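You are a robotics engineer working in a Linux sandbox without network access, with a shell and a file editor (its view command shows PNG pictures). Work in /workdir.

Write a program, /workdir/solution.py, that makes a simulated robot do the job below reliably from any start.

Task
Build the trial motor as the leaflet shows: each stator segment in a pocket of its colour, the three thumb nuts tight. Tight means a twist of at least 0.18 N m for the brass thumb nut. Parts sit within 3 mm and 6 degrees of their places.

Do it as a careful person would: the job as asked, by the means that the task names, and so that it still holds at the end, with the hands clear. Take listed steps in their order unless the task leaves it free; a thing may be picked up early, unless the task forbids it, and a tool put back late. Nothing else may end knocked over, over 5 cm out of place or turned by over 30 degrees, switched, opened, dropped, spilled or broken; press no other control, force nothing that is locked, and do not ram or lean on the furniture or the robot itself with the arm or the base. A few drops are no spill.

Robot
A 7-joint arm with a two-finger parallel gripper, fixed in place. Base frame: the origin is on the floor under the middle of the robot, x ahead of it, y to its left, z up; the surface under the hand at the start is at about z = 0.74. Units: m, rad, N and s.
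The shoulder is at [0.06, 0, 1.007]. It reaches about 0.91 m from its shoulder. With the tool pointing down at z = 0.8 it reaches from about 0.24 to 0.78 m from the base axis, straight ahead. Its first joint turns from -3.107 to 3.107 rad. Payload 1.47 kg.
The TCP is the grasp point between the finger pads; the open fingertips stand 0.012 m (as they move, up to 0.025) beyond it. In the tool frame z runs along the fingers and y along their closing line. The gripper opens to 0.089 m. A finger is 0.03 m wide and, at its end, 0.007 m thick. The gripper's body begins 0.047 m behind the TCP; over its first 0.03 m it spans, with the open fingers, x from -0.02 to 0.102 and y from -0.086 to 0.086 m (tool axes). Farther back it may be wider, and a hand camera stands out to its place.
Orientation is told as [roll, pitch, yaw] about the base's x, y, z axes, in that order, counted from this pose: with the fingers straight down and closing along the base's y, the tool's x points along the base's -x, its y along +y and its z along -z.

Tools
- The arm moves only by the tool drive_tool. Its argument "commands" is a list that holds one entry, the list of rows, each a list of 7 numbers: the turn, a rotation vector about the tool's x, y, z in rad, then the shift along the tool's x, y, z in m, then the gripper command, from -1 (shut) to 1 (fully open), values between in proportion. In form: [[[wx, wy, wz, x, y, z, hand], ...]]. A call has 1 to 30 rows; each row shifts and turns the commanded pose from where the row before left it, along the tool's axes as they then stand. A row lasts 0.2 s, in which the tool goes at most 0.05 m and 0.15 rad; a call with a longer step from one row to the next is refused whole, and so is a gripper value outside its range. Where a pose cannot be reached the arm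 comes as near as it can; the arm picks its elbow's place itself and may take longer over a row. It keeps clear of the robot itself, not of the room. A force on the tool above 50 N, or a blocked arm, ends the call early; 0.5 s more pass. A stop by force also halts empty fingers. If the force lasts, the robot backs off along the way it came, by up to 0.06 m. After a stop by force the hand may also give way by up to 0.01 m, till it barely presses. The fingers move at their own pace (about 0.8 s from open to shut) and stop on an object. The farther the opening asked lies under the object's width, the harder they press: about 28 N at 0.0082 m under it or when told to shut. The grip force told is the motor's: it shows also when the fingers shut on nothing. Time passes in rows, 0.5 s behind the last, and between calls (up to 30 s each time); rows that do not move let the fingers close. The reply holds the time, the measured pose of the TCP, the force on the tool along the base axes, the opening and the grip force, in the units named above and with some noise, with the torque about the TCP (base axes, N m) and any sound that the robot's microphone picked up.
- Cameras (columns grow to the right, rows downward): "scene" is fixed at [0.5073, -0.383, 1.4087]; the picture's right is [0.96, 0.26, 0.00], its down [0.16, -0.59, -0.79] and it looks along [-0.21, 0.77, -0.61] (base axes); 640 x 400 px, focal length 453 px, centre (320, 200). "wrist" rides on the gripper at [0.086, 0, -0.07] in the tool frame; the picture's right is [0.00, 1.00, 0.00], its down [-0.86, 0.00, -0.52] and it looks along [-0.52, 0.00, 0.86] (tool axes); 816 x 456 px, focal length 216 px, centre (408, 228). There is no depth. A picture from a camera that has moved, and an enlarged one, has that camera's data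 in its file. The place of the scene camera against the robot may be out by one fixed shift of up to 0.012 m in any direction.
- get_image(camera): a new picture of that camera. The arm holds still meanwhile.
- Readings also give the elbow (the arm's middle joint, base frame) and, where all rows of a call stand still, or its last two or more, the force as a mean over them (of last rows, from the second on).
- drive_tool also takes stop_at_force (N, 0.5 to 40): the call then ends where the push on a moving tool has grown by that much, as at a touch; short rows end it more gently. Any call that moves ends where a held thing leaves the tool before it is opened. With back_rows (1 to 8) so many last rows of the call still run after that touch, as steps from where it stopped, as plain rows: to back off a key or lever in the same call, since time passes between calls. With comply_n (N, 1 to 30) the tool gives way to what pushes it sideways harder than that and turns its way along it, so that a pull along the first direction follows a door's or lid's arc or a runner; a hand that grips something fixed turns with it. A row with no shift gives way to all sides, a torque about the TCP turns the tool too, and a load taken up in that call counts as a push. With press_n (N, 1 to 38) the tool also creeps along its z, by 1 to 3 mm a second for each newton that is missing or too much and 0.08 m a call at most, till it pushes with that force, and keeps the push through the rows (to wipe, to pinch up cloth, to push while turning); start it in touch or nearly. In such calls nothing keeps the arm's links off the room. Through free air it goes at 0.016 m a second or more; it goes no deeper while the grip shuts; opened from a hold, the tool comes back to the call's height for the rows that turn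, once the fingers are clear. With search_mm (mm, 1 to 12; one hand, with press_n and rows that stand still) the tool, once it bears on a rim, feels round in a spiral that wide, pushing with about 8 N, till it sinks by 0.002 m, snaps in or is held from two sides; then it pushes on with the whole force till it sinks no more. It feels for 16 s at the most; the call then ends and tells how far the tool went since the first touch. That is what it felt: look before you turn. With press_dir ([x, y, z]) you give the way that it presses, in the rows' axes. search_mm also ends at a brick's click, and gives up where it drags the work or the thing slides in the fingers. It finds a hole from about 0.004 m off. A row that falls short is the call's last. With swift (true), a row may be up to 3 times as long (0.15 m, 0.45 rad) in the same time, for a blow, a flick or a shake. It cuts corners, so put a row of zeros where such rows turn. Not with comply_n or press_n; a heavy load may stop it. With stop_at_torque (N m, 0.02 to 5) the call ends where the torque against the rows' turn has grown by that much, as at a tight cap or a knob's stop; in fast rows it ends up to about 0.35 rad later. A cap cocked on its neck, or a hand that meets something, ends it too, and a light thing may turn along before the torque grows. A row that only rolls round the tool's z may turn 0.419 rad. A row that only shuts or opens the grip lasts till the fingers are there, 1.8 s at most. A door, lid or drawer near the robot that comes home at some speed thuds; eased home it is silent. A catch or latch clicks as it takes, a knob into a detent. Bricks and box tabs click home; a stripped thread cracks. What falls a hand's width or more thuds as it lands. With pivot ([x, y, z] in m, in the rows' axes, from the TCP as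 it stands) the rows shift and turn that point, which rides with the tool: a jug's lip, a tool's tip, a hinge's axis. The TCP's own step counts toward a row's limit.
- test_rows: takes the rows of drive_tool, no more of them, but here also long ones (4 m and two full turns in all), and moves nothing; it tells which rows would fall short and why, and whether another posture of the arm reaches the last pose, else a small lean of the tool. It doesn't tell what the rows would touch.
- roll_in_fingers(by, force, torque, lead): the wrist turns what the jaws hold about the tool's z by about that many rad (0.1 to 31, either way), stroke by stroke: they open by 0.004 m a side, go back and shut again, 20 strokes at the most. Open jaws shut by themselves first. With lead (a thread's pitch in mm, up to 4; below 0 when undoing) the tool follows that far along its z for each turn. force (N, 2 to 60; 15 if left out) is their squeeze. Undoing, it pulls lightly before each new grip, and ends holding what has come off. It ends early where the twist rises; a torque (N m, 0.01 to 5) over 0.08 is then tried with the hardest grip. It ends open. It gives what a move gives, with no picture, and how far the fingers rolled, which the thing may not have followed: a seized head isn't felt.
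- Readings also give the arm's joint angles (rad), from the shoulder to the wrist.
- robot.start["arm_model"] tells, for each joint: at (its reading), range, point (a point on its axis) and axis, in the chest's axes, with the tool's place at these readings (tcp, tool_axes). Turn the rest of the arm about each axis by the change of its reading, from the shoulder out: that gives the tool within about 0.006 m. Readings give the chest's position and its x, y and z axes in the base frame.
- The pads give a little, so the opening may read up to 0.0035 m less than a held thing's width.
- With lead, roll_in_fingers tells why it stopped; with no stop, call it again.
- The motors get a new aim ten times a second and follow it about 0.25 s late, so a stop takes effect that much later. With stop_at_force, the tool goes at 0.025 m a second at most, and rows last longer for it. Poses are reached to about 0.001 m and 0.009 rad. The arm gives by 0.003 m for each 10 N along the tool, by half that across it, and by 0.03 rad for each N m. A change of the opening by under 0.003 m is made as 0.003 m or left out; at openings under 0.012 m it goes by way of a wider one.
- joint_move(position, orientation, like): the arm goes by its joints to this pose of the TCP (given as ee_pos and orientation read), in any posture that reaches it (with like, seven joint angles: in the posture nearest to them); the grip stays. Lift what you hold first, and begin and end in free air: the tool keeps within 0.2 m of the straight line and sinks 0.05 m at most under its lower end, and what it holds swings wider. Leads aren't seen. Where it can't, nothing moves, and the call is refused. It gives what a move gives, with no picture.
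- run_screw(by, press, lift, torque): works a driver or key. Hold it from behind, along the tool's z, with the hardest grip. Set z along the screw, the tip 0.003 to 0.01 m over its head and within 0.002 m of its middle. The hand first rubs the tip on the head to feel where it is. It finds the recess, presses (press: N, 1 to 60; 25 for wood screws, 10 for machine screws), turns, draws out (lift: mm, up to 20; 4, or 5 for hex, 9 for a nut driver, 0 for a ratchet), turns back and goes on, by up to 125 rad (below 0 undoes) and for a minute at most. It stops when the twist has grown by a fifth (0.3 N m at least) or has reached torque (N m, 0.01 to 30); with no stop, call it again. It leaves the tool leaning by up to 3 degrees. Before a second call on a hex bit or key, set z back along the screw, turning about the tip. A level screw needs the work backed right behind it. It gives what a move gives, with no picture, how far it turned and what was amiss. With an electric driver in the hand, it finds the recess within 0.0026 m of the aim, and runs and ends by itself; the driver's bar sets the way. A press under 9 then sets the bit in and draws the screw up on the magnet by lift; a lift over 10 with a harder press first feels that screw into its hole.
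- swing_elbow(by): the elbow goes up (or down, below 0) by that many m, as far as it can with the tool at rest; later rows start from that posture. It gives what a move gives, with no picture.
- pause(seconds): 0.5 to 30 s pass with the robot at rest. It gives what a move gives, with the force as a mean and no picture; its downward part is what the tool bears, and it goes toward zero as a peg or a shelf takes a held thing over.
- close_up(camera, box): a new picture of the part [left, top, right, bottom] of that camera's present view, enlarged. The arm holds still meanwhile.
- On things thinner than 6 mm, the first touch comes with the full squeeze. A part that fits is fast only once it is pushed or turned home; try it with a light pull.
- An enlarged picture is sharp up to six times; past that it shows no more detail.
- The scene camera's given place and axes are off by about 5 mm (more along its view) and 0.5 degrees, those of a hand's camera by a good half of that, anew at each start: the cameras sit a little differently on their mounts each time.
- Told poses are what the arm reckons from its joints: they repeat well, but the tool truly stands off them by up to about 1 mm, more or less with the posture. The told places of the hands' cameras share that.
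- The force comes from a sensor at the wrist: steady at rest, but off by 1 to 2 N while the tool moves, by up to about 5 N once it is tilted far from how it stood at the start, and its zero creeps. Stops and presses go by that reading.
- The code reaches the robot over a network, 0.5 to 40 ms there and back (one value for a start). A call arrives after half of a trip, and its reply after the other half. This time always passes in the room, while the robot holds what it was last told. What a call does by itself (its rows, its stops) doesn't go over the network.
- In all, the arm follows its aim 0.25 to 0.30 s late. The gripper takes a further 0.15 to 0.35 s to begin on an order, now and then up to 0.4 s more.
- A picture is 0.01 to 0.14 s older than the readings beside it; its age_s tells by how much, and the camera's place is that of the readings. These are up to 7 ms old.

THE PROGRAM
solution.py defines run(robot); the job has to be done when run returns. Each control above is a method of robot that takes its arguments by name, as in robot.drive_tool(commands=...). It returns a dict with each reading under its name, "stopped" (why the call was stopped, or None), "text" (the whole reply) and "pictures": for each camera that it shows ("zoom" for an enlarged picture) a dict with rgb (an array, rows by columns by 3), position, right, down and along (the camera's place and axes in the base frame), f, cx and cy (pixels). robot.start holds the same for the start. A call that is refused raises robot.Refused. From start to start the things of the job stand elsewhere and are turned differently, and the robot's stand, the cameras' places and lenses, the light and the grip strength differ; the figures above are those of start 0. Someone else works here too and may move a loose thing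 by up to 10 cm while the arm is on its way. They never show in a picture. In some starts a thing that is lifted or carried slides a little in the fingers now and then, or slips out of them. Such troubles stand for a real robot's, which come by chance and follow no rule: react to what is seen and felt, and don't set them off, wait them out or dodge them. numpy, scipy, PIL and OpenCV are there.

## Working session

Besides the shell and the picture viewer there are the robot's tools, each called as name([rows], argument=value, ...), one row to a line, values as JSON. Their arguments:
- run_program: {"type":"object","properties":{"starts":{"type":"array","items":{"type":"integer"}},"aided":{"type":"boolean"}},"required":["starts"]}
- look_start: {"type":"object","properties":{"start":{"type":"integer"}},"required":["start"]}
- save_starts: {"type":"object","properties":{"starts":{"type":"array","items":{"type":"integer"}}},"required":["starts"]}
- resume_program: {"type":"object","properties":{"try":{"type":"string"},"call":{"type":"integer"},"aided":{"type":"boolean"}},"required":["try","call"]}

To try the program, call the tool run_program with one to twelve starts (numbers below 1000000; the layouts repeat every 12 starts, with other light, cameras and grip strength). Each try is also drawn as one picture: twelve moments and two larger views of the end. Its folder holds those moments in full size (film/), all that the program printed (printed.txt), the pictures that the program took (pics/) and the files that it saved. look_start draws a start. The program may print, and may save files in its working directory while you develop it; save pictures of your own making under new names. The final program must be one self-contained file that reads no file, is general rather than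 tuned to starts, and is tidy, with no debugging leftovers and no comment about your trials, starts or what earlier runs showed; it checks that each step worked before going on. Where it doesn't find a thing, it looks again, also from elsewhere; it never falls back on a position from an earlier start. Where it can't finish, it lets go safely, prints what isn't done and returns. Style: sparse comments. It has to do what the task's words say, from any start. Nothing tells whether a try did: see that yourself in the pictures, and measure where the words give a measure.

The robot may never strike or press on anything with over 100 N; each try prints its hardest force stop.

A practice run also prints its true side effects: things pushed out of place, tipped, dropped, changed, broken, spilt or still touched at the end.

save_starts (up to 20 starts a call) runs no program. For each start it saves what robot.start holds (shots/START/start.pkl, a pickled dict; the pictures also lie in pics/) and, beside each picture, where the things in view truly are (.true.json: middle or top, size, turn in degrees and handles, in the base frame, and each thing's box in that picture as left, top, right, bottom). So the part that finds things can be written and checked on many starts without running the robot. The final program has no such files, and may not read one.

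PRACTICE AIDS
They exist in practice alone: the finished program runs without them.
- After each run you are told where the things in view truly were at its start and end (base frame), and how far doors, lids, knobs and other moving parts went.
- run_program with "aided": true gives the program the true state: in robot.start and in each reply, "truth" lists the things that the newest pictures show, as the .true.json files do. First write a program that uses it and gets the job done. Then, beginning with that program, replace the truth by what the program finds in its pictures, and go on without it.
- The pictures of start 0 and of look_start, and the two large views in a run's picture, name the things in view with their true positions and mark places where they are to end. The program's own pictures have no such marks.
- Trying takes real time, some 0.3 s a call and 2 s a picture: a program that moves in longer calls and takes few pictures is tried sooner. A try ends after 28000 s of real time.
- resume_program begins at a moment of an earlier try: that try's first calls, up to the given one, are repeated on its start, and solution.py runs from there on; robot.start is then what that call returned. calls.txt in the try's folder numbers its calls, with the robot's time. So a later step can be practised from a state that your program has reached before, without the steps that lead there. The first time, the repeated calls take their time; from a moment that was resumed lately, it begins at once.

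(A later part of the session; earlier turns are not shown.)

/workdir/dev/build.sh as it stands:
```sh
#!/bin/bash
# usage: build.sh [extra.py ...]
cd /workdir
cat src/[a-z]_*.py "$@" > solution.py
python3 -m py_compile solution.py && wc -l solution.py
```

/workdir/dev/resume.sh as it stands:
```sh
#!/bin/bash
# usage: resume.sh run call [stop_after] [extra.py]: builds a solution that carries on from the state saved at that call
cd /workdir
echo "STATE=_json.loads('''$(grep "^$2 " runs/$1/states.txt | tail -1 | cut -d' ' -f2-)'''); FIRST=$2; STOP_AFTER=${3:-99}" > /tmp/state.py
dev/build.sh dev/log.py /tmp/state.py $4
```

```bash
cd /workdir; cat src/g_bench.py; cat dev/log.py
```

```text
# ---------------------------------------------------------------- the bench

SURVEY_BOX = [190, 16, 626, 260]
TABLE_COLOUR = np.array([75, 135, 95])
PLATE_HALF, RIM_TOP = .09, .044
FREE_STEP, CARRYING_STEP = .04, .02


@dataclass
class Load:
    """A part in the hand, with its pose in the tool frame and how far it may have slid from there."""
    kind: Kind
    held: Pose
    grasp: Grasp
    slide: float = .012


class Bench:
    """Knows what stands where on the table, and moves the hand clear of it."""

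    def __init__(self, robot):
        self.robot, self.arm = robot, Arm(robot)
        self.mount, self.gain, self.table = np.zeros(6), 1., TABLE_GUESS
        self.housing = self.plate = self.studs = self.leaflet = self.load = self.lost = self.before = None
        self.loose, self.stands, self.built, self.known_top, self.may_lie = [], [], [], [], set()

    def obstacles(self, without=None):
        clouds = [p.points for p in self.loose + self.stands + self.built if p is not without]
        if self.studs:
            clouds += [self.studs(HOUSING_BODY), self.plate(PLATE_BODY)]
        if self.leaflet:
            clouds.append(self.leaflet(LEAFLET_BODY))
        return np.vstack(clouds + [np.zeros((1, 3))])

    def gap(self, pose, width, points):
        """The room between the arm's end and the points."""
        points = points[norm(points - pose.p) < .5]
        links = cdist(self.arm.links(pose), points).min(initial=1.) - LINK_RADIUS
        return min(box_gap(pose.inv()(points), hand_boxes(width)), links)

    def passes(self, pose, points, floor):
        widths = [self.arm.width] if self.load else [self.arm.asked, self.arm.width]
        if lowest(pose, hand_boxes(min(widths))) < self.table + floor:
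            return False
        if self.load:
            at, body = pose @ self.load.held, self.load.kind.body
            box = np.array([[body.min(0), body.max(0)]])
            if lowest(at, box) < self.table + floor or box_gap(at.inv()(points), box) < .014:
                return False
        return all(self.gap(pose, width, points) > .014 for width in widths)

    def drive(self, path):
        self.expect_free(self.arm.glide(path))

    def expect_free(self, stopped):
        self.check_hold(stopped)
        if stopped:
            raise Trouble(f'the arm was stopped: {stopped}')

    def check_hold(self, stopped=None):
        load, arm = self.load, self.arm
        if load and ('left the tool' in (stopped or '') or not load.grasp.inside and arm.width < load.grasp.width / 3):
            self.load, self.lost = None, arm.pose.p
            raise Trouble(f'the {load.kind.name} has left the fingers')

    def travel(self, goal, floor=.06):
        """Goes up, round and down to the goal, no higher than the things on the way ask."""
        arm, points = self.arm, self.obstacles()
        distance, angle = apart(arm.pose, goal)
        if not self.load and (distance > .1 or angle > .5):
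            self.unwind()
        arm.resync()
        way, need = arm.swing(arm.aim, goal, CARRYING_STEP if self.load else FREE_STEP), []
        for pose in way:
            while pose.p[2] < self.table + .42 and not self.passes(arm.drawn_in(pose), points, floor):
                pose = pose + .008 * UP
            need.append(pose.p[2])
        need = maximum_filter1d(need, 3)
        level = np.minimum(np.maximum.accumulate(need), np.maximum.accumulate(need[::-1])[::-1])
        way = [arm.drawn_in(pose + (z - pose.p[2]) * UP) for pose, z in zip(way, level)]
        path = straight(arm.aim, way[0]) + way[:1]
        for a, b in zip(way, way[1:]):
            path += straight(a, b, .048, .145)
        self.drive(path + way[-1:] + straight(way[-1], goal) + [goal])

    def rise(self, height):
        """Lifts the empty hand straight up."""
        arm = self.arm
        arm.resync()
        goal = arm.drawn_in(arm.aim + height * UP)
        for _ in range(3):
            stopped = arm.follow(straight(arm.aim, goal, .02) + [goal])
            if 'left the tool' not in (stopped or ''):
                return self.expect_free(stopped)

    def rise_to(self, height):
        if self.arm.pose.p[2] < self.table + height - .005:
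            self.rise(self.table + height - self.arm.pose.p[2])

    def unwind(self):
        if self.arm.awry():
            try:
                self.rise_to(.29)
            except Trouble:
                if self.arm.pose.p[2] < self.table + .2:
                    raise
            self.arm.straighten()

    def settle(self, goal):
        self.expect_free(self.arm.settle(goal))

    def view(self, point, zoom):
        return self.screened(View(self.arm.picture(point, zoom), self.mount, self.gain))

    def screened(self, view):
        width = self.load.grasp.width if self.load and self.load.grasp.inside else self.arm.width
        view.screens = [(self.arm.pose.inv(), lo - .0007, hi + .0007) for lo, hi in hand_boxes(width)[:8]]
        return view

    def overlook(self, p, side):
        """Takes a wide picture of a place from above."""
        arm = self.arm
        yaw = arm.azimuth(p) - side * TAU / 4
        self.travel(arm.drawn_in(Pose(p * FLAT + (self.table + .2) * UP - .05 * heading(yaw), hand(yaw))), .13)
        return self.view(p, 1.4)

    def sweep(self, radius, height, side=1.):
        """Takes pictures of the whole table in reach."""
        arm, views = self.arm, []
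        azimuths = np.linspace(-.5, 1.75, 8) if side > 0 else np.linspace(-.4, 1.8, 8)
        for az in azimuths[::1 if arm.azimuth(arm.pose.p) < .6 else -1]:
            self.travel(Pose(arm.around(az, radius, self.table + height), hand(az - side * TAU / 4)), .13)
            picture = self.robot.close_up(camera='wrist', box=SURVEY_BOX)['pictures']['zoom']
            views.append(self.screened(View(picture, self.mount, self.gain)))
        return views

    def explore(self):
        """Finds the housing, the leaflet and the parts, and calibrates the camera on the way."""
        arm, self.mount, self.table = self.arm, np.zeros(6), TABLE_GUESS
        twist = arm.reply['joint angles'][6]
        start = Pose(arm.aim.p * FLAT + max(arm.aim.p[2], self.table + .3) * UP, rot(.15 * twist * UP) @ arm.aim.R)
        self.drive(straight(arm.aim, start))
        for radius, side in ((.56, 1), (.46, -1), (.62, -1)):
            views = self.sweep(radius, .31, side)
            self.balance(views)
            found = [p for v in views for p in self.housings(v)]
            if found:
                break
        else:
            raise Hopeless('the housing is not found')
        self.housing = max(found, key=lambda p: p.score).pose
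        self.leaflet = find_leaflet(views, self.housing, arm.azimuth(self.housing.p))
        self.measure_housing()
        for view in views:
            view.remount(self.mount)
        self.leaflet = find_leaflet(views, self.housing, arm.azimuth(self.housing.p))
        self.take_stock(views)

    def balance(self, views):
        greens = np.vstack([v.img[v.masks['table']][::20, :3] for v in views])
        change = TABLE_COLOUR / np.median(greens, 0) if len(greens) else np.ones(3)
        self.gain = self.gain * change
        for view in views:
            view.recolour(change)

    def housings(self, view):
        kind = KINDS['housing']
        for _, deepest, length in blobs(view, view.masks['pale'], self.table + RIM_TOP):
            if kind.looks.lengths[0] < length < kind.looks.lengths[1]:
                score, pose = match_housing(view, deepest * FLAT + self.table * UP, np.radians(kind.looks.turns), .016)
                if score > kind.looks.good:
                    yield Part(kind, upright(pose.p, pose.yaw), score)

    def measure_housing(self):
        arm, views = self.arm, []
        middle = self.housing.p + .04 * UP
        stations = [(-2.5, .04, 0, .2), (-1.15, .16, .35, .18), (0, .04, 0, .2), (1.15, -.02, -.35, .2), (2.5, .04, 0, .2)]
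        for turn, back, lean, height in stations[::1 if arm.polar(arm.pose)[5] > 0 else -1]:
            yaw = arm.azimuth(middle) + turn
            R = hand(yaw, -lean)
            self.travel(Pose(middle + height * UP + back * heading(yaw) - R @ CAMERA_AT, R), .125)
            views.append(self.view(middle, 1.7))
        self.mount, self.housing = calibrate(views, self.housing, FLAT + UP)
        self.find_studs(views)
        self.table = self.housing.p[2]
        self.table = self.touch(self.studs(.06 * heading(TAU / 6) + RIM_TOP * UP), self.studs.yaw + TAU / 6) - RIM_TOP
        self.mount, self.housing = calibrate(views, upright(self.housing.p * FLAT + self.table * UP, self.housing.yaw), FLAT)
        self.find_studs(views)
        self.pockets = [upright(self.housing(POCKET_RADIUS * heading(a)), self.housing.yaw + a - TAU / 4) for a in NINTHS]
        marks = self.housing(.0605 * heading(NINTHS) + RIM_TOP * UP)
        paint = np.median([v.colours(v.project(marks))[:, :3] for v in views], 0)
        self.colours = [max(PAINT, key=lambda c: rgb @ PAINT[c][:3]) for rgb in paint]
        if any(self.colours.count(c) != 3 for c in PAINT):
            raise Trouble('the colours of the pockets are not clear')

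    def find_studs(self, views):
        def best(outline, yaws, step):
            poses = [upright(self.housing.p, a) for a in yaws]
            return max(poses, key=lambda pose: sum(v.search(outline, [pose], 0, step)[0] for v in views))
        self.studs = best(stud_outline, self.housing.yaw + TAU / 18 + NINTHS[:3], .5 * MM)
        self.plate = best(plate_outline, np.radians(np.arange(0, 90, 1.5)), 2 * MM)

    def touch(self, point, radial):
        """Feels the height of a surface with the closed fingertips."""
        arm = self.arm
        yaw = arm.azimuth(point) + wrap(radial + TAU / 4 - arm.azimuth(point), np.pi)
        over = Pose(point + (tip(0) + .008) * UP, hand(yaw))
        arm.asked = 0.
        self.travel(over, .125)
        self.settle(over)
        if not arm.feel(over + -.016 * UP, 4):
            raise Trouble('the housing is not felt')
        height = arm.pose.p[2] - tip(0)
        self.drive(straight(arm.aim, over + .07 * UP))
        return height

    def fixture_views(self, stations):
        self.arm.asked, views = OPEN, []
        for pose in stations:
            self.travel(pose)
            self.settle(pose)
            views.append(self.view(self.housing.p + .04 * UP, 1.6))
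        return views

    def remember_fixture(self):
        """Keeps two pictures of the motor from above, against which a part that falls on it will show."""
        R = hand(self.arm.azimuth(self.housing.p) - np.copysign(1.2, self.arm.polar(self.arm.pose)[5]), .2)
        stations = [Pose(self.housing.p + .3 * UP + R @ (side * EY - CAMERA_AT), R) for side in (-.06, .06)]
        self.before = (stations, self.fixture_views(stations))

    def find_stray(self, name):
        """Looks for a part that lies on the motor or its plate."""
        kind, (stations, before) = KINDS[name], self.before
        views, reach = self.fixture_views(stations), PLATE_HALF + .03

        def over_plate(P):
            return abs(self.plate.inv()(P)[..., :2]).max(-1) < reach + kind.height
        known = np.vstack([p.points for p in self.loose] + [np.zeros((0, 3))])
        news = [novelty(a, b, self.table + .04, over_plate) * (b.masks['mirror'] | ~b.masks['table']) * b.clear_of(known)
                for a, b in zip(before, views)]
        across = np.arange(-reach, reach, .004)
        grid = self.plate(np.stack(np.meshgrid(across, across, np.arange(.015, .15, .004)), -1).reshape(-1, len(across), 3))
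        blurred = [cv2.GaussianBlur(m.astype(np.float32), (0, 0), .6 * kind.radius / v.pixel(self.housing.p))
                   for m, v in zip(news, views)]
        start = grid.reshape(-1, 3)[np.prod([v.colours(v.project(grid), m) for m, v in zip(blurred, views)], 0).argmax()]
        others = ('neutral', 'mirror', 'copper') if name in PAINT else ('copper',) if name == 'nut' else ('neutral',)
        colours = kind.looks.masks + others
        maps = [.8 * m + .6 * np.any([v.masks[c] for c in colours], 0) - .8 for m, v in zip(news, views)]
        area, pose = fit_body(views, maps, kind.body, start, self.table - MM)
        return stray_part(name, pose) if area > max(.1 * kind.radius ** 2, 30 * MM ** 2) else None

    def on_fixture(self, p):
        if abs(self.plate.inv()(p)[:2]).max() < PLATE_HALF:
            return True
        if self.leaflet:
            x, y, _ = self.leaflet.inv()(p)
            return abs(x) < LEAFLET_WIDTH / 2 + .005 and y > -.005
        return False

    def may_stand(self, p):
        return .24 < norm((p - self.arm.shoulder)[:2]) < .97 and not self.on_fixture(p)

    def missing(self, name, parts=()):
        return KINDS[name].count - sum(p.kind.name == name for p in [*self.built, *parts])

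    def dropped_parts(self, view, standing, wanted):
        """Looks for parts in any attitude in what the motor and the standing parts leave unexplained."""
        kinds = [k for name in self.may_lie if self.missing(name) for k in [KINDS[name], *FALLEN.get(name, ())]]
        sure = [p for p in standing if p.score > .78] + self.stands
        taken = np.vstack([self.studs(HOUSING_BODY), self.plate(PLATE_BODY)] + [p.points for p in sure])
        return detect(view, self.table, kinds, lambda p: wanted(p) and norm((taken - p)[:, :2]).min() > .006,
                      view.clear_of(taken))

    def take_stock(self, views):
        """Makes the list of loose parts anew from pictures of the whole table; those not seen again stay on it."""
        def best(found, known=()):
            kept = []
            for part in [*sorted(found, key=lambda p: (-p.rank, p.slant / 3 - p.score)), *known]:
                if self.missing(part.kind.name, kept) and not any(overlap(part, other) for other in kept):
                    kept.append(part)
            return kept
        found = [p for v in views for p in detect(v, self.table, [KINDS['stand']] + AT_FIRST_SIGHT, self.may_stand)]
        standing = best(found)
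        self.may_lie |= {k.name for k in LOOSE if self.missing(k.name, standing)}
        kept = best(found + [p for v in views for p in self.dropped_parts(v, standing, self.may_stand)], self.loose)
        self.stands = [p for p in kept if not p.kind.grasps] or self.stands
        self.loose = [p for p in kept if p.kind.grasps]
        self.known_top += [p.pose.p for p in kept if p.score > .75 and not p.kind.rest]

    def notice(self, view, near, within):
        """Brings the list of loose parts up to date round a place, and gives those that the picture shows."""
        def wanted(p):
            return norm((p - near)[:2]) < within and self.may_stand(p)
        for part in self.loose[:]:
            top = part.points[part.kind.body[:, 2] > min(part.kind.looks.face, part.kind.height) - .006]
            shown = view.shows(top)
            bare = view.colours(view.project(top), view.masks['table'].astype(np.float32))[shown]
            if shown.mean() > .6 and wanted(part.pose.p) and bare.mean() > .85:
                self.loose.remove(part)
        found, seen = detect(view, self.table, [k for k in AT_FIRST_SIGHT if self.missing(k.name)], wanted), []
        for part in sorted(found + self.dropped_parts(view, found, wanted), key=lambda p: (-p.rank, -p.score)):
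            clash = [other for other in self.loose + self.stands if overlap(part, other)]
            if not any(other in seen or other.rank > part.rank + MM for other in clash):
                self.loose = [other for other in self.loose if other not in clash] + [part]
                seen.append(part)
        return seen


def overlap(a, b):
    """Whether two finds claim the same room."""
    if norm((a.pose.p - b.pose.p)[:2]) > a.kind.radius + b.kind.radius:
        return False
    small, large = sorted((a, b), key=lambda p: p.kind.radius)
    if a.kind.name != b.kind.name and small.score > .85 and norm(a.pose.p - b.pose.p) > .03:
        return False
    return norm((large.points - small.pose.p)[:, :2]).min() < max(.004, .6 * min(small.kind.radius, .02))




# ---- dev logging
import time as _time
np.set_printoptions(suppress=True,precision=1,linewidth=200)
_NAMES={'bearing':'bearing','red':'red st','yellow':'yellow st','blue':'blue st','rotor':'magnet','ring':'terminal','spacer':'spacer','shield':'shield','nut':'nut'}
_LOG=open('log.txt','w'); _TR=open('trace.txt','w')
def _p(*a): print(*a,file=_LOG,flush=True)
class _R:
    def __init__(s,r): s.r=r; s.start=r.start; s.Refused=r.Refused; s.n=0; s.truth=[]; s.t=0
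    def __getattr__(s,k):
        f=getattr(s.r,k)
        def g(**a):
            d=f(**a); s.n+=1; s.t=d.get('t',s.t)
            if k=='close_up': s.truth=d.get('truth',[])
            st=d.get('stopped')
            if k!='close_up' and 'ee_pos' in d: print('#%d %.1f %s'%(s.n,s.t,k[:5]),len(a.get('commands',[[]])[0]),np.array(d['ee_pos'])*1e3,np.degrees(d['orientation']),'F',np.array(d['wrist_force']),'T',np.array(d['ft_torque'])*100,'w%.1f g%.0f'%(d['gripper_width']*1e3,d['gripper_force']),'q',' '.join('%.2f'%x for x in d['joint angles']),(st or '')[:200],file=_TR,flush=True)
            if st and 'changed by as much' not in st: _p('   !! #%d'%s.n,k,st[:110])
            for l in d['text'].split('\n'):
                if any(w in l.lower() for w in ('sound','heard','short','thud','click','crack')): _p('   ~~ #%d'%s.n,l[:150])
            if k=='joint_move': _p('   joint_move #%d'%s.n,np.round(d['joint angles'],1))
            if k=='roll_in_fingers': _p('   roll',d.get('fingers rolled'),d.get('strokes'),np.array(d['ee_pos'])*1e3)
            return d
        return g
def _true(job,name,p):
    c=[t for t in job.robot.truth if _NAMES.get(name.split()[-1],'?') in t['name']]
    if not c: return ''
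    t=min(c,key=lambda t:norm(np.array(t['centre'])-p)); e=(np.array(t['centre'])-p)*1e3
    return 'true-est %s yaw %s tilt %s'%(e,t['yaw'],t['tilt']) if norm(e)<60 else ''
def _mid(kind,pose): return pose((kind.body.min(0)+kind.body.max(0))/2)
def _wrap(cls,name,after):
    f=getattr(cls,name)
    def g(s,*a,**k):
        t=_time.process_time(); before=s.load.held if s.load else None
        try: r=f(s,*a,**k)
        except Trouble as e: _p('#%d t%.0f %s RAISES %s'%(s.robot.n,s.robot.t,name,e),s.arm.pose.p*1e3,'w%.1f'%(s.arm.width*1e3)); raise
        m=after(s,r,before,*a)
        if m is not None: _p('#%d t%.0f %s'%(s.robot.n,s.robot.t,name),m)
        return r
    setattr(cls,name,g)
def _ix(p): return FALLEN[p.kind.name].index(p.kind) if p.kind in FALLEN.get(p.kind.name,()) else -1
def _pl(s,p): return '%s%d(%d,%d)'%(p.kind.name[:3]+('/%d/'%_ix(p) if p.kind.rest else ''),p.score*100,p.pose.p[0]*1e3,p.pose.p[1]*1e3)
def _q(s): return np.round(s.arm.reply['joint angles'],1)[[2,4,6]]
_wrap(Bench,'measure_housing',lambda s,r,b:'mount %s H %s %.1f studs %.1f plate %.1f %s CAL=%s'%(s.mount*1e3,s.housing.p*1e3,np.degrees(s.housing.yaw),np.degrees(s.studs.yaw),np.degrees(s.plate.yaw),''.join(c[0] for c in s.colours),np.round(np.r_[s.mount,s.housing.p,s.housing.yaw,s.gain],5).tolist()))
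_wrap(Bench,'touch',lambda s,r,b,p,a:'%.1f expected %.1f'%(r*1e3,p[2]*1e3))
_wrap(Bench,'take_stock',lambda s,r,b,v:'%d '%len(s.loose)+' '.join(_pl(s,p) for p in s.loose+s.stands)+(' leaflet %s'%(s.leaflet.p*1e3) if s.leaflet else ' NO LEAFLET'))
_wrap(Bench,'notice',lambda s,r,b,*a:' '.join(_pl(s,p) for p in r)+' | %d'%len(s.loose))
_wrap(Handling,'approach',lambda s,r,b,*a:'%s lean %.2f tw %.1f cost %.1f open %.0f suits %d rights %s %s'%(_pl(s,r[0]),(r[0].pose@r[1].pose).tilt,s.arm.polar(r[0].pose@r[1].pose)[5],r[1].cost,r[1].opening*1e3,r[1].suits,r[1].rights,_true(s,r[0].kind.name,_mid(r[0].kind,r[0].pose))))
_wrap(Handling,'take',lambda s,r,b,*a:'w%.1f F%s q%s'%(s.arm.width*1e3,s.arm.force,_q(s)))
_wrap(Handling,'put_down',lambda s,r,b:_pl(s,s.loose[-1])+' q%s'%_q(s))
_SC=[]
_refine=refine
def refine(*a,**k):
    r=_refine(*a,**k); _SC.append(r[0]); return r
def _sc(n=2):
    r=' '.join('%.2f'%x for x in _SC[-n:]); return r
def _clr(cls,name):
    f=getattr(cls,name)
    def g(*a): _SC.clear(); return f(*a)
    setattr(cls,name,g)
_clr(Handling,'measure_load'); _clr(Job,'inspect')
_wrap(Handling,'measure_load',lambda s,r,b,m:'%s %s d%s r%s w%.1f %s'%('' if r else 'UNSEEN','%.2f>%.2f'%(_SC[0],max(_SC)),(s.load.held.p-b.p)*1e3,np.degrees(rotvec(s.load.held.R@b.R.T)),s.arm.width*1e3,_true(s,s.load.kind.name,_mid(s.load.kind,s.arm.pose@s.load.held))))
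_wrap(Job,'foot',lambda s,r,b:'%.1f F%s'%(r*1e3,s.arm.force))
_wrap(Job,'push',lambda s,r,b,g,l:'left %.1f w%.1f'%((s.arm.pose.p[2]-g[2])*1e3,s.arm.width*1e3))
_wrap(Job,'press',lambda s,r,b,f,seat,force,*a:'proud %.1f %s %.0fN'%(r*1e3,f.kind,force))
_wrap(Job,'turn',lambda s,r,b,*a:'%s'%(r and round(r,1)))
_wrap(Job,'inspect',lambda s,r,b,f,seat:'%s %.2f high %s %s'%(f.kind,max(_SC),r and '%.1f'%(r*1e3),_true(s,f.kind,_mid(KINDS[f.kind],seat))))
_fb=fit_body
def fit_body(v,m,b,st,fl):
    r=_fb(v,m,b,st,fl); _p('   fit area %.0f start %s tilt %.0f'%(r[0]*1e6,st*1e3,np.degrees(np.arccos(r[1].R[2,2])))); return r
_wrap(Bench,'find_stray',lambda s,r,b,n:'none' if r is None else '%s size %s %s'%(r.pose.p*1e3,np.ptp(r.kind.body,axis=0)*1e3,_true(s,n,_mid(r.kind,r.pose))))
import json as _json
def _P(p): return None if p is None else np.r_[p.p,rotvec(p.R)].round(6).tolist()
def _U(v): return None if v is None else Pose(np.array(v[:3]),rot(v[3:]))
def _dump(s):
    L=lambda ps:[(p.kind.name,_ix(p),_P(p.pose)) for p in ps]
    d=dict(mount=s.mount.tolist(),gain=np.array(s.gain).tolist(),table=float(s.table),poses=[_P(x) for x in (s.housing,s.plate,s.studs,s.leaflet)],pockets=[_P(x) for x in s.pockets],colours=s.colours,loose=L(s.loose),stands=L(s.stands),built=L(s.built),top=np.round(s.known_top,3).tolist(),lie=list(s.may_lie),asked=float(s.arm.asked))
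    open('states.txt','a').write('%d %s\n'%(s.robot.n,_json.dumps(d)))
def _restore(s):
    d=STATE; L=lambda ps:[Part(KINDS[n] if i<0 else FALLEN[n][i],_U(v)) for n,i,v in ps]
    s.mount,s.gain,s.table=np.array(d['mount']),np.array(d['gain']),d['table']; s.housing,s.plate,s.studs,s.leaflet=map(_U,d['poses'])
    s.pockets=[_U(x) for x in d['pockets']]; s.colours=d['colours']; s.loose,s.stands,s.built=L(d['loose']),L(d['stands']),L(d['built'])
    s.known_top=[np.array(x) for x in d['top']]; s.may_lie=set(d['lie']); s.arm.asked=d['asked']
_mp=Job.mount_part
def _mount(s):
    _dump(s); _p('#%d ---- %s'%(s.robot.n,s.left[0].kind))
    if len(s.built)>=STOP_AFTER: raise SystemExit
    try: return _mp(s)
    except Exception as e:
        if not isinstance(e,(Trouble,Hopeless)):
            import traceback; _p('RAISES EXC',traceback.format_exc())
        raise
Job.mount_part=_mount
STATE=None; STOP_AFTER=99; FIRST=0
_run=run
def run(robot):
    t=_time.process_time()
    r=_R(robot); r.n=FIRST
    if STATE:
        r.start['pictures']['wrist']={'f':215.6,'cx':408.,'cy':228.}; Job.explore=_restore
    try: _run(r)
    except SystemExit: pass
    finally: _p('cpu %.0f'%(_time.process_time()-t))
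```

```bash
cd /workdir; grep -n "^5[0-9][0-9] " runs/076_start1100/states.txt | cut -c1-10; grep -n -A22 "#522 ----" runs/076_start1100/log.txt | cut -c1-170; dev/resume.sh 076_start1100 522
```

```text
20:522 {"m
21:544 {"m
22:595 {"m
171:#522 ---- nut
172-#524 t1215 notice nut94(670,-168) | 1
173-#524 t1215 approach nut94(670,-168) lean 0.00 tw -0.4 cost 0.0 open 42 suits 1 rights () 
174-#529 t1223 take w25.5 F[-0.3  0.1 -0.9] q[-0.   0.  -0.4]
175-#531 t1228 measure_load  0.85>0.86 d[-1.8  0.8 -0. ] r[ 0.  0. -0.] w25.5 
176-#533 t1231 foot 105.5 F[-1.4 -1.1 -3.4]
177-   !! #534 roll_in_fingers the grip shut on nothing
178-   ~~ #534 heard: thud
179-   roll 3.316 2 [600.1 175.7 879. ]
180-#534 t1252 turn RAISES the nut is not between the fingers [600.1 175.7 879. ] w0.0
181-#536 t1254 inspect nut 0.16 high None 
182-#538 t1259 notice nut/2/83(704,194) | 1
183-   fit area -186 start [543.9 153.4 830.9] tilt 79
184-#544 t1270 find_stray none
185-#544 ---- nut
186-#546 t1276 notice nut/2/83(704,194) | 1
187-#546 t1276 approach nut/2/83(704,194) lean 0.00 tw 0.3 cost 0.0 open 42 suits 0 rights () 
188-#550 t1284 take w26.0 F[-0.2  0.5 -0.6] q[ 0.1 -0.1  0.4]
189-#555 t1298 put_down nut/2/100(580,318) q[ 0.1 -0.   1.1]
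190-   joint_move #559 [ 0.5  0.1  0.   1.7 -0.   1.3 -2. ]
191-#561 t1313 notice nut/2/66(580,320) | 1
192-#561 t1313 approach nut/2/66(580,320) lean 0.00 tw -2.1 cost 0.0 open 42 suits 0 rights (0.8,) 
193-#566 t1322 take w26.5 F[-0.6  0.3 -0.6] q[ 0.1 -0.  -2.1]
2125 solution.py
```

resume_program(try="076_start1100", call=522)

```text
start 1100: the program ran to its end; ended at 1593 s after 82 calls; force stops 0; side effects: none; picture: runs/078_start1100/film.png
truly, at the start (base frame, m): trial motor housing middle [0.535, 0.15, 0.794], turned -90.0 degrees; red stator segment middle [0.391, 0.238, 0.762], turned -167.0 degrees; yellow stator segment middle [0.393, 0.515, 0.762], turned -66.0 degrees; blue stator segment middle [0.7, 0.511, 0.762], turned -126.0 degrees; red stator segment middle [0.398, 0.361, 0.762], turned 118.0 degrees; yellow stator segment middle [0.412, 0.446, 0.762], turned 128.0 degrees; blue stator segment middle [0.329, 0.266, 0.762], turned -111.0 degrees; red stator segment middle [0.507, 0.293, 0.762], turned -22.0 degrees; yellow stator segment middle [0.616, 0.442, 0.762], turned 127.0 degrees; blue stator segment middle [0.601, 0.291, 0.762], turned -130.0 degrees; motor bearing middle [0.691, 0.343, 0.748], turned -75.0 degrees; motor bearing middle [0.578, 0.366, 0.748], turned 47.0 degrees; magnet rotor middle [0.367, 0.045, 0.799], turned 28.0 degrees; terminal ring middle [0.463, -0.117, 0.749], turned 2.0 degrees; three-armed end shield middle [0.643, -0.043, 0.749], turned -118.0 degrees; white spacer middle [0.538, -0.228, 0.748], turned -30.0 degrees
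truly, at the end (base frame, m): trial motor housing middle [0.535, 0.15, 0.794], turned -90.0 degrees; red stator segment middle [0.515, 0.185, 0.792], turned 29.0 degrees; yellow stator segment middle [0.542, 0.11, 0.792], turned -170.0 degrees; blue stator segment middle [0.542, 0.19, 0.792], turned -10.0 degrees; red stator segment middle [0.515, 0.114, 0.792], turned 149.0 degrees; yellow stator segment middle [0.497, 0.164, 0.792], turned 71.0 degrees; blue stator segment middle [0.566, 0.123, 0.792], turned -131.0 degrees; red stator segment middle [0.576, 0.149, 0.792], turned -90.0 degrees; yellow stator segment middle [0.566, 0.177, 0.792], turned -50.0 degrees; blue stator segment middle [0.498, 0.136, 0.792], turned 110.0 degrees; motor bearing middle [0.535, 0.15, 0.852], turned -88.0 degrees; magnet rotor middle [0.535, 0.15, 0.819], turned 30.0 degrees; terminal ring middle [0.541, 0.161, 0.822], turned 30.0 degrees; three-armed end shield middle [0.541, 0.138, 0.843], turned -90.0 degrees; white spacer middle [0.598, 0.173, 0.826], turned 19.0 degrees; white spacer middle [0.524, 0.084, 0.826], turned -142.0 degrees
The motor is built, and its nuts are tight.
```

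```bash
cd /workdir; cut -c1-170 runs/078_start1100/log.txt | head -70
```

```text
#526 ---- nut
#528 t1220 notice nut94(670,-168) | 1
#528 t1220 approach nut94(670,-168) lean 0.00 tw -0.4 cost 0.0 open 42 suits 1 rights () 
#532 t1227 take w25.5 F[-0.2  0.3 -0.6] q[ 0.  -0.  -0.4]
#534 t1233 measure_load  0.93>0.93 d[-1.3  1.1  0.1] r[-0.  0.  0.] w25.5 
#538 t1238 foot 105.5 F[-0.3  0.6  0. ]
   roll 13.003 6 [598.6 173.1 876. ]
   roll 13.003 6 [598.5 172.6 870.1]
   roll 4.992 3 [598.1 172.9 871.6]
   !! #548 roll_in_fingers the twist at the wrist rose to the torque asked for
   roll 5.568 4 [598.1 172.8 871.1]
#548 t1408 turn 36.6
#551 t1410 inspect nut 0.80 high -0.5 
   !! #556 roll_in_fingers the twist at the wrist rose to the torque asked for
   roll 1.466 3 [523.5  83.9 870.2]
#556 t1442 turn 1.5
   !! #563 roll_in_fingers the twist at the wrist rose to the torque asked for
   roll 1.955 4 [485.  193.4 870.5]
#563 t1476 turn 2.0
   !! #569 roll_in_fingers the twist at the wrist rose to the torque asked for
   roll 0.471 2 [597.8 172.7 870.4]
#569 t1499 turn 0.5
   !! #579 roll_in_fingers the twist at the wrist rose to the torque asked for
   roll 0.017 2 [523.6  83.9 870.6]
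#579 t1524 turn 0.0
   !! #585 roll_in_fingers the twist at the wrist rose to the torque asked for
   roll 0.017 2 [483.9 191.9 869.8]
#585 t1545 turn 0.0
   !! #591 roll_in_fingers the twist at the wrist rose to the torque asked for
   roll 0.297 2 [598.5 173.  870.1]
#591 t1567 turn 0.3
#599 t1582 press proud -0.1 rotor 0N
#603 t1591 press proud 0.4 bearing 0N
cpu 2
```

```bash
cd /workdir; grep -n -A25 "#457 ----" runs/072_start1078/log.txt | cut -c1-170; dev/resume.sh 072_start1078 457 17
```

```text
144:#457 ---- bearing
145-#459 t814 notice bea97(140,501) | 4
146-#459 t814 approach bea97(140,501) lean 0.00 tw -1.3 cost 0.0 open 48 suits 1 rights () 
147-#463 t820 take w31.3 F[ 0.2 -0.3 -0.8] q[-0.3  0.2 -1.4]
148-#465 t826 measure_load  0.95>0.95 d[0.3 0.1 0.3] r[-0.   0.1 -0. ] w31.3 
149-#470 t831 foot 144.3 F[-0.1 -0.3  0. ]
150-#472 t832 measure_load  0.95>0.95 d[-0.6  0.1 -0.1] r[ 0.  -0.1  0. ] w31.3 
151-#475 t836 foot 144.5 F[ 0.2 -0.3  0.1]
152-#477 t837 measure_load  0.95>0.95 d[ 0.1 -0.  -0.2] r[ 0.  -0.1  0. ] w31.3 
153-#479 t839 foot 144.4 F[ 0.  -0.3  0.2]
154-#481 t840 measure_load  0.95>0.95 d[ 0.4  0.3 -0.1] r[ 0.  -0.1  0. ] w31.3 
155-#483 t843 foot 144.8 F[ 0.2 -0.2 -0.2]
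156-#485 t844 measure_load  0.95>0.95 d[-0.4 -0.1 -0. ] r[ 0.  -0.1  0. ] w31.3 
157-#490 t849 foot 144.4 F[ 0.  -0.2  0.1]
158-#492 t850 measure_load  0.95>0.95 d[-0.1 -0.3 -0. ] r[ 0.  -0.1  0. ] w31.0 
159-#494 t852 foot 144.4 F[ 0.1 -0.4 -0.2]
160-#496 t853 measure_load  0.95>0.95 d[-0.1  0.6  0. ] r[ 0. -0.  0.] w31.0 
161-#498 t856 foot 144.3 F[ 0.1 -0.5 -0.1]
162-#500 t857 measure_load  0.95>0.95 d[ 0.1 -0.3 -0.1] r[ 0.  -0.1  0. ] w31.0 
163-#503 t860 foot 144.3 F[ 0.3 -0.6  0.4]
164-#510 t875 put_down bea100(604,372) q[-0.4  0.3 -1.8]
165-#511 ---- bearing
166-#513 t880 notice bea94(603,373) | 4
167-#513 t880 approach bea94(603,373) lean 0.00 tw -1.5 cost 0.0 open 48 suits 1 rights () 
168-#517 t886 take w31.7 F[ 0.  -0.1 -0.8] q[-0.4  0.4 -1.7]
169-#519 t890 measure_load  0.94>0.94 d[-0.7  0.5  0.2] r[0.  0.1 0. ] w31.7 
2125 solution.py
```

resume_program(try="072_start1078", call=457)

```text
start 1078: the program ran to its end; ended at 1097 s after 198 calls; force stops 0; side effects: none; picture: runs/079_start1078/film.png
truly, at the start (base frame, m): trial motor housing middle [0.449, 0.449, 0.794], turned -45.0 degrees; red stator segment middle [0.232, 0.708, 0.762], turned 140.0 degrees; yellow stator segment middle [0.178, 0.624, 0.762], turned -15.0 degrees; blue stator segment middle [0.306, 0.516, 0.762], turned -53.0 degrees; red stator segment middle [0.374, 0.553, 0.762], turned 150.0 degrees; yellow stator segment middle [0.158, 0.792, 0.762], turned -141.0 degrees; blue stator segment middle [0.564, 0.513, 0.762], turned -120.0 degrees; red stator segment middle [0.067, 0.689, 0.762], turned -83.0 degrees; yellow stator segment middle [0.438, 0.611, 0.762], turned -70.0 degrees; blue stator segment middle [0.262, 0.598, 0.762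], turned -66.0 degrees; motor bearing middle [0.14, 0.501, 0.748], turned 81.0 degrees; motor bearing middle [0.263, 0.381, 0.748], turned -53.0 degrees; magnet rotor middle [0.83, 0.162, 0.799], turned -123.0 degrees; terminal ring middle [0.531, 0.247, 0.749], turned -137.0 degrees; three-armed end shield middle [0.644, 0.393, 0.749], turned -42.0 degrees; white spacer middle [0.735, -0.012, 0.748], turned 59.0 degrees
truly, at the end (base frame, m): trial motor housing middle [0.449, 0.449, 0.794], turned -45.0 degrees; blue stator segment middle [0.432, 0.413, 0.792], turned 155.0 degrees; red stator segment middle [0.41, 0.46, 0.792], turned 75.0 degrees; yellow stator segment middle [0.412, 0.431, 0.792], turned 115.0 degrees; blue stator segment middle [0.426, 0.483, 0.792], turned 35.0 degrees; red stator segment middle [0.459, 0.41, 0.792], turned -165.0 degrees; yellow stator segment middle [0.483, 0.426, 0.792], turned -125.0 degrees; blue stator segment middle [0.49, 0.453, 0.792], turned -85.0 degrees; motor bearing middle [0.45, 0.45, 0.852], turned 60.0 degrees; magnet rotor middle [0.449, 0.449, 0.819], turned -74.0 degrees; terminal ring middle [0.441, 0.441, 0.822], turned -165.0 degrees; three-armed end shield middle [0.462, 0.445, 0.843], turned -45.0 degrees; brass thumb nut middle [0.661, 0.079, 0.748], turned -7.0 degrees; brass thumb nut middle [0.602, 0.123, 0.748], turned 72.0 degrees; brass thumb nut middle [0.681, 0.142, 0.748], turned 26.0 degrees
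Trying again, as the bearing does not go into its seat.
```

```bash
cd /workdir; cut -c1-170 runs/079_start1078/log.txt | tail -40; dev/build.sh dev/log.py
```

```text
#471 t833 measure_load  0.95>0.95 d[-0.1  0.4  0.3] r[-0.   0.1  0. ] w31.0 
#475 t838 foot 141.0 F[-0.2 -0.6 -1.8]
#477 t838 measure_load  0.95>0.95 d[-0.1  0.1  0.1] r[-0.   0.1  0. ] w31.0 
#479 t841 foot 144.3 F[ 0.  -0.2 -0.2]
#481 t842 measure_load  0.95>0.95 d[ 0.1 -0.  -0. ] r[ 0. -0. -0.] w31.0 
#483 t844 foot 143.9 F[-0.2 -0.1  0.2]
#485 t846 measure_load  0.95>0.95 d[ 0.1 -0.5 -0.1] r[ 0.  -0.1 -0. ] w31.0 
#488 t849 foot 144.5 F[ 0.1 -0.2  0.2]
#490 t850 measure_load  0.95>0.95 d[-0.3  0.5  0. ] r[ 0.  0. -0.] w31.0 
#493 t853 foot 144.3 F[-0.1 -0.4 -0.2]
#495 t854 measure_load  0.95>0.95 d[ 0.  -0.1 -0.1] r[ 0.  -0.1 -0. ] w31.0 
#497 t857 foot 144.2 F[-0.1 -0.5 -0.1]
#499 t858 measure_load  0.95>0.95 d[-0.2 -0.3 -0. ] r[ 0. -0. -0.] w31.0 
#501 t860 foot 144.2 F[ 0.  -0.3 -0.2]
#503 t861 measure_load  0.95>0.95 d[ 0.4  0.2 -0.1] r[ 0.  -0.1 -0. ] w31.0 
#508 t867 foot 144.3 F[ 0.1 -0.4 -0.1]
#513 t879 put_down bea100(347,566) q[-0.2  0.2 -1.7]
#519 t893 press proud 6.9 rotor 0N
#540 t925 push left 11.6 w0.0
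#543 t929 press proud 6.5 rotor 35N
#548 t939 press proud 6.6 rotor 0N
#569 t974 push left 11.6 w0.0
#572 t978 press proud 6.6 rotor 35N
#576 t987 press proud 6.7 rotor 0N
#598 t1024 push left 5.2 w0.0
#601 t1027 press proud -0.2 rotor 35N
#606 t1038 press proud -0.2 rotor 0N
#606 ---- bearing
   joint_move #608 [ 0.8  0.1  0.   1.7 -0.   1.3  1.6]
#610 t1044 notice bea92(348,567) | 4
#610 t1044 approach bea92(348,567) lean 0.00 tw 1.3 cost 0.0 open 48 suits 1 rights () 
#614 t1050 take w32.0 F[-0.4 -0.3 -0.8] q[ 0.1 -0.1  1.4]
#616 t1054 measure_load  0.95>0.95 d[-0.3 -0.7  0.3] r[ 0.   0.1 -0. ] w32.0 
#621 t1061 foot 132.2 F[-0.1  0.2 -0.4]
#627 t1065 push left 2.0 w32.0
#627 t1065 foot 129.2 F[-0.1  0.3 -1. ]
#647 t1087 push left 5.0 w11.9
#650 t1091 press proud 0.1 bearing 35N
#655 ---- nut
cpu 3
2124 solution.py
```

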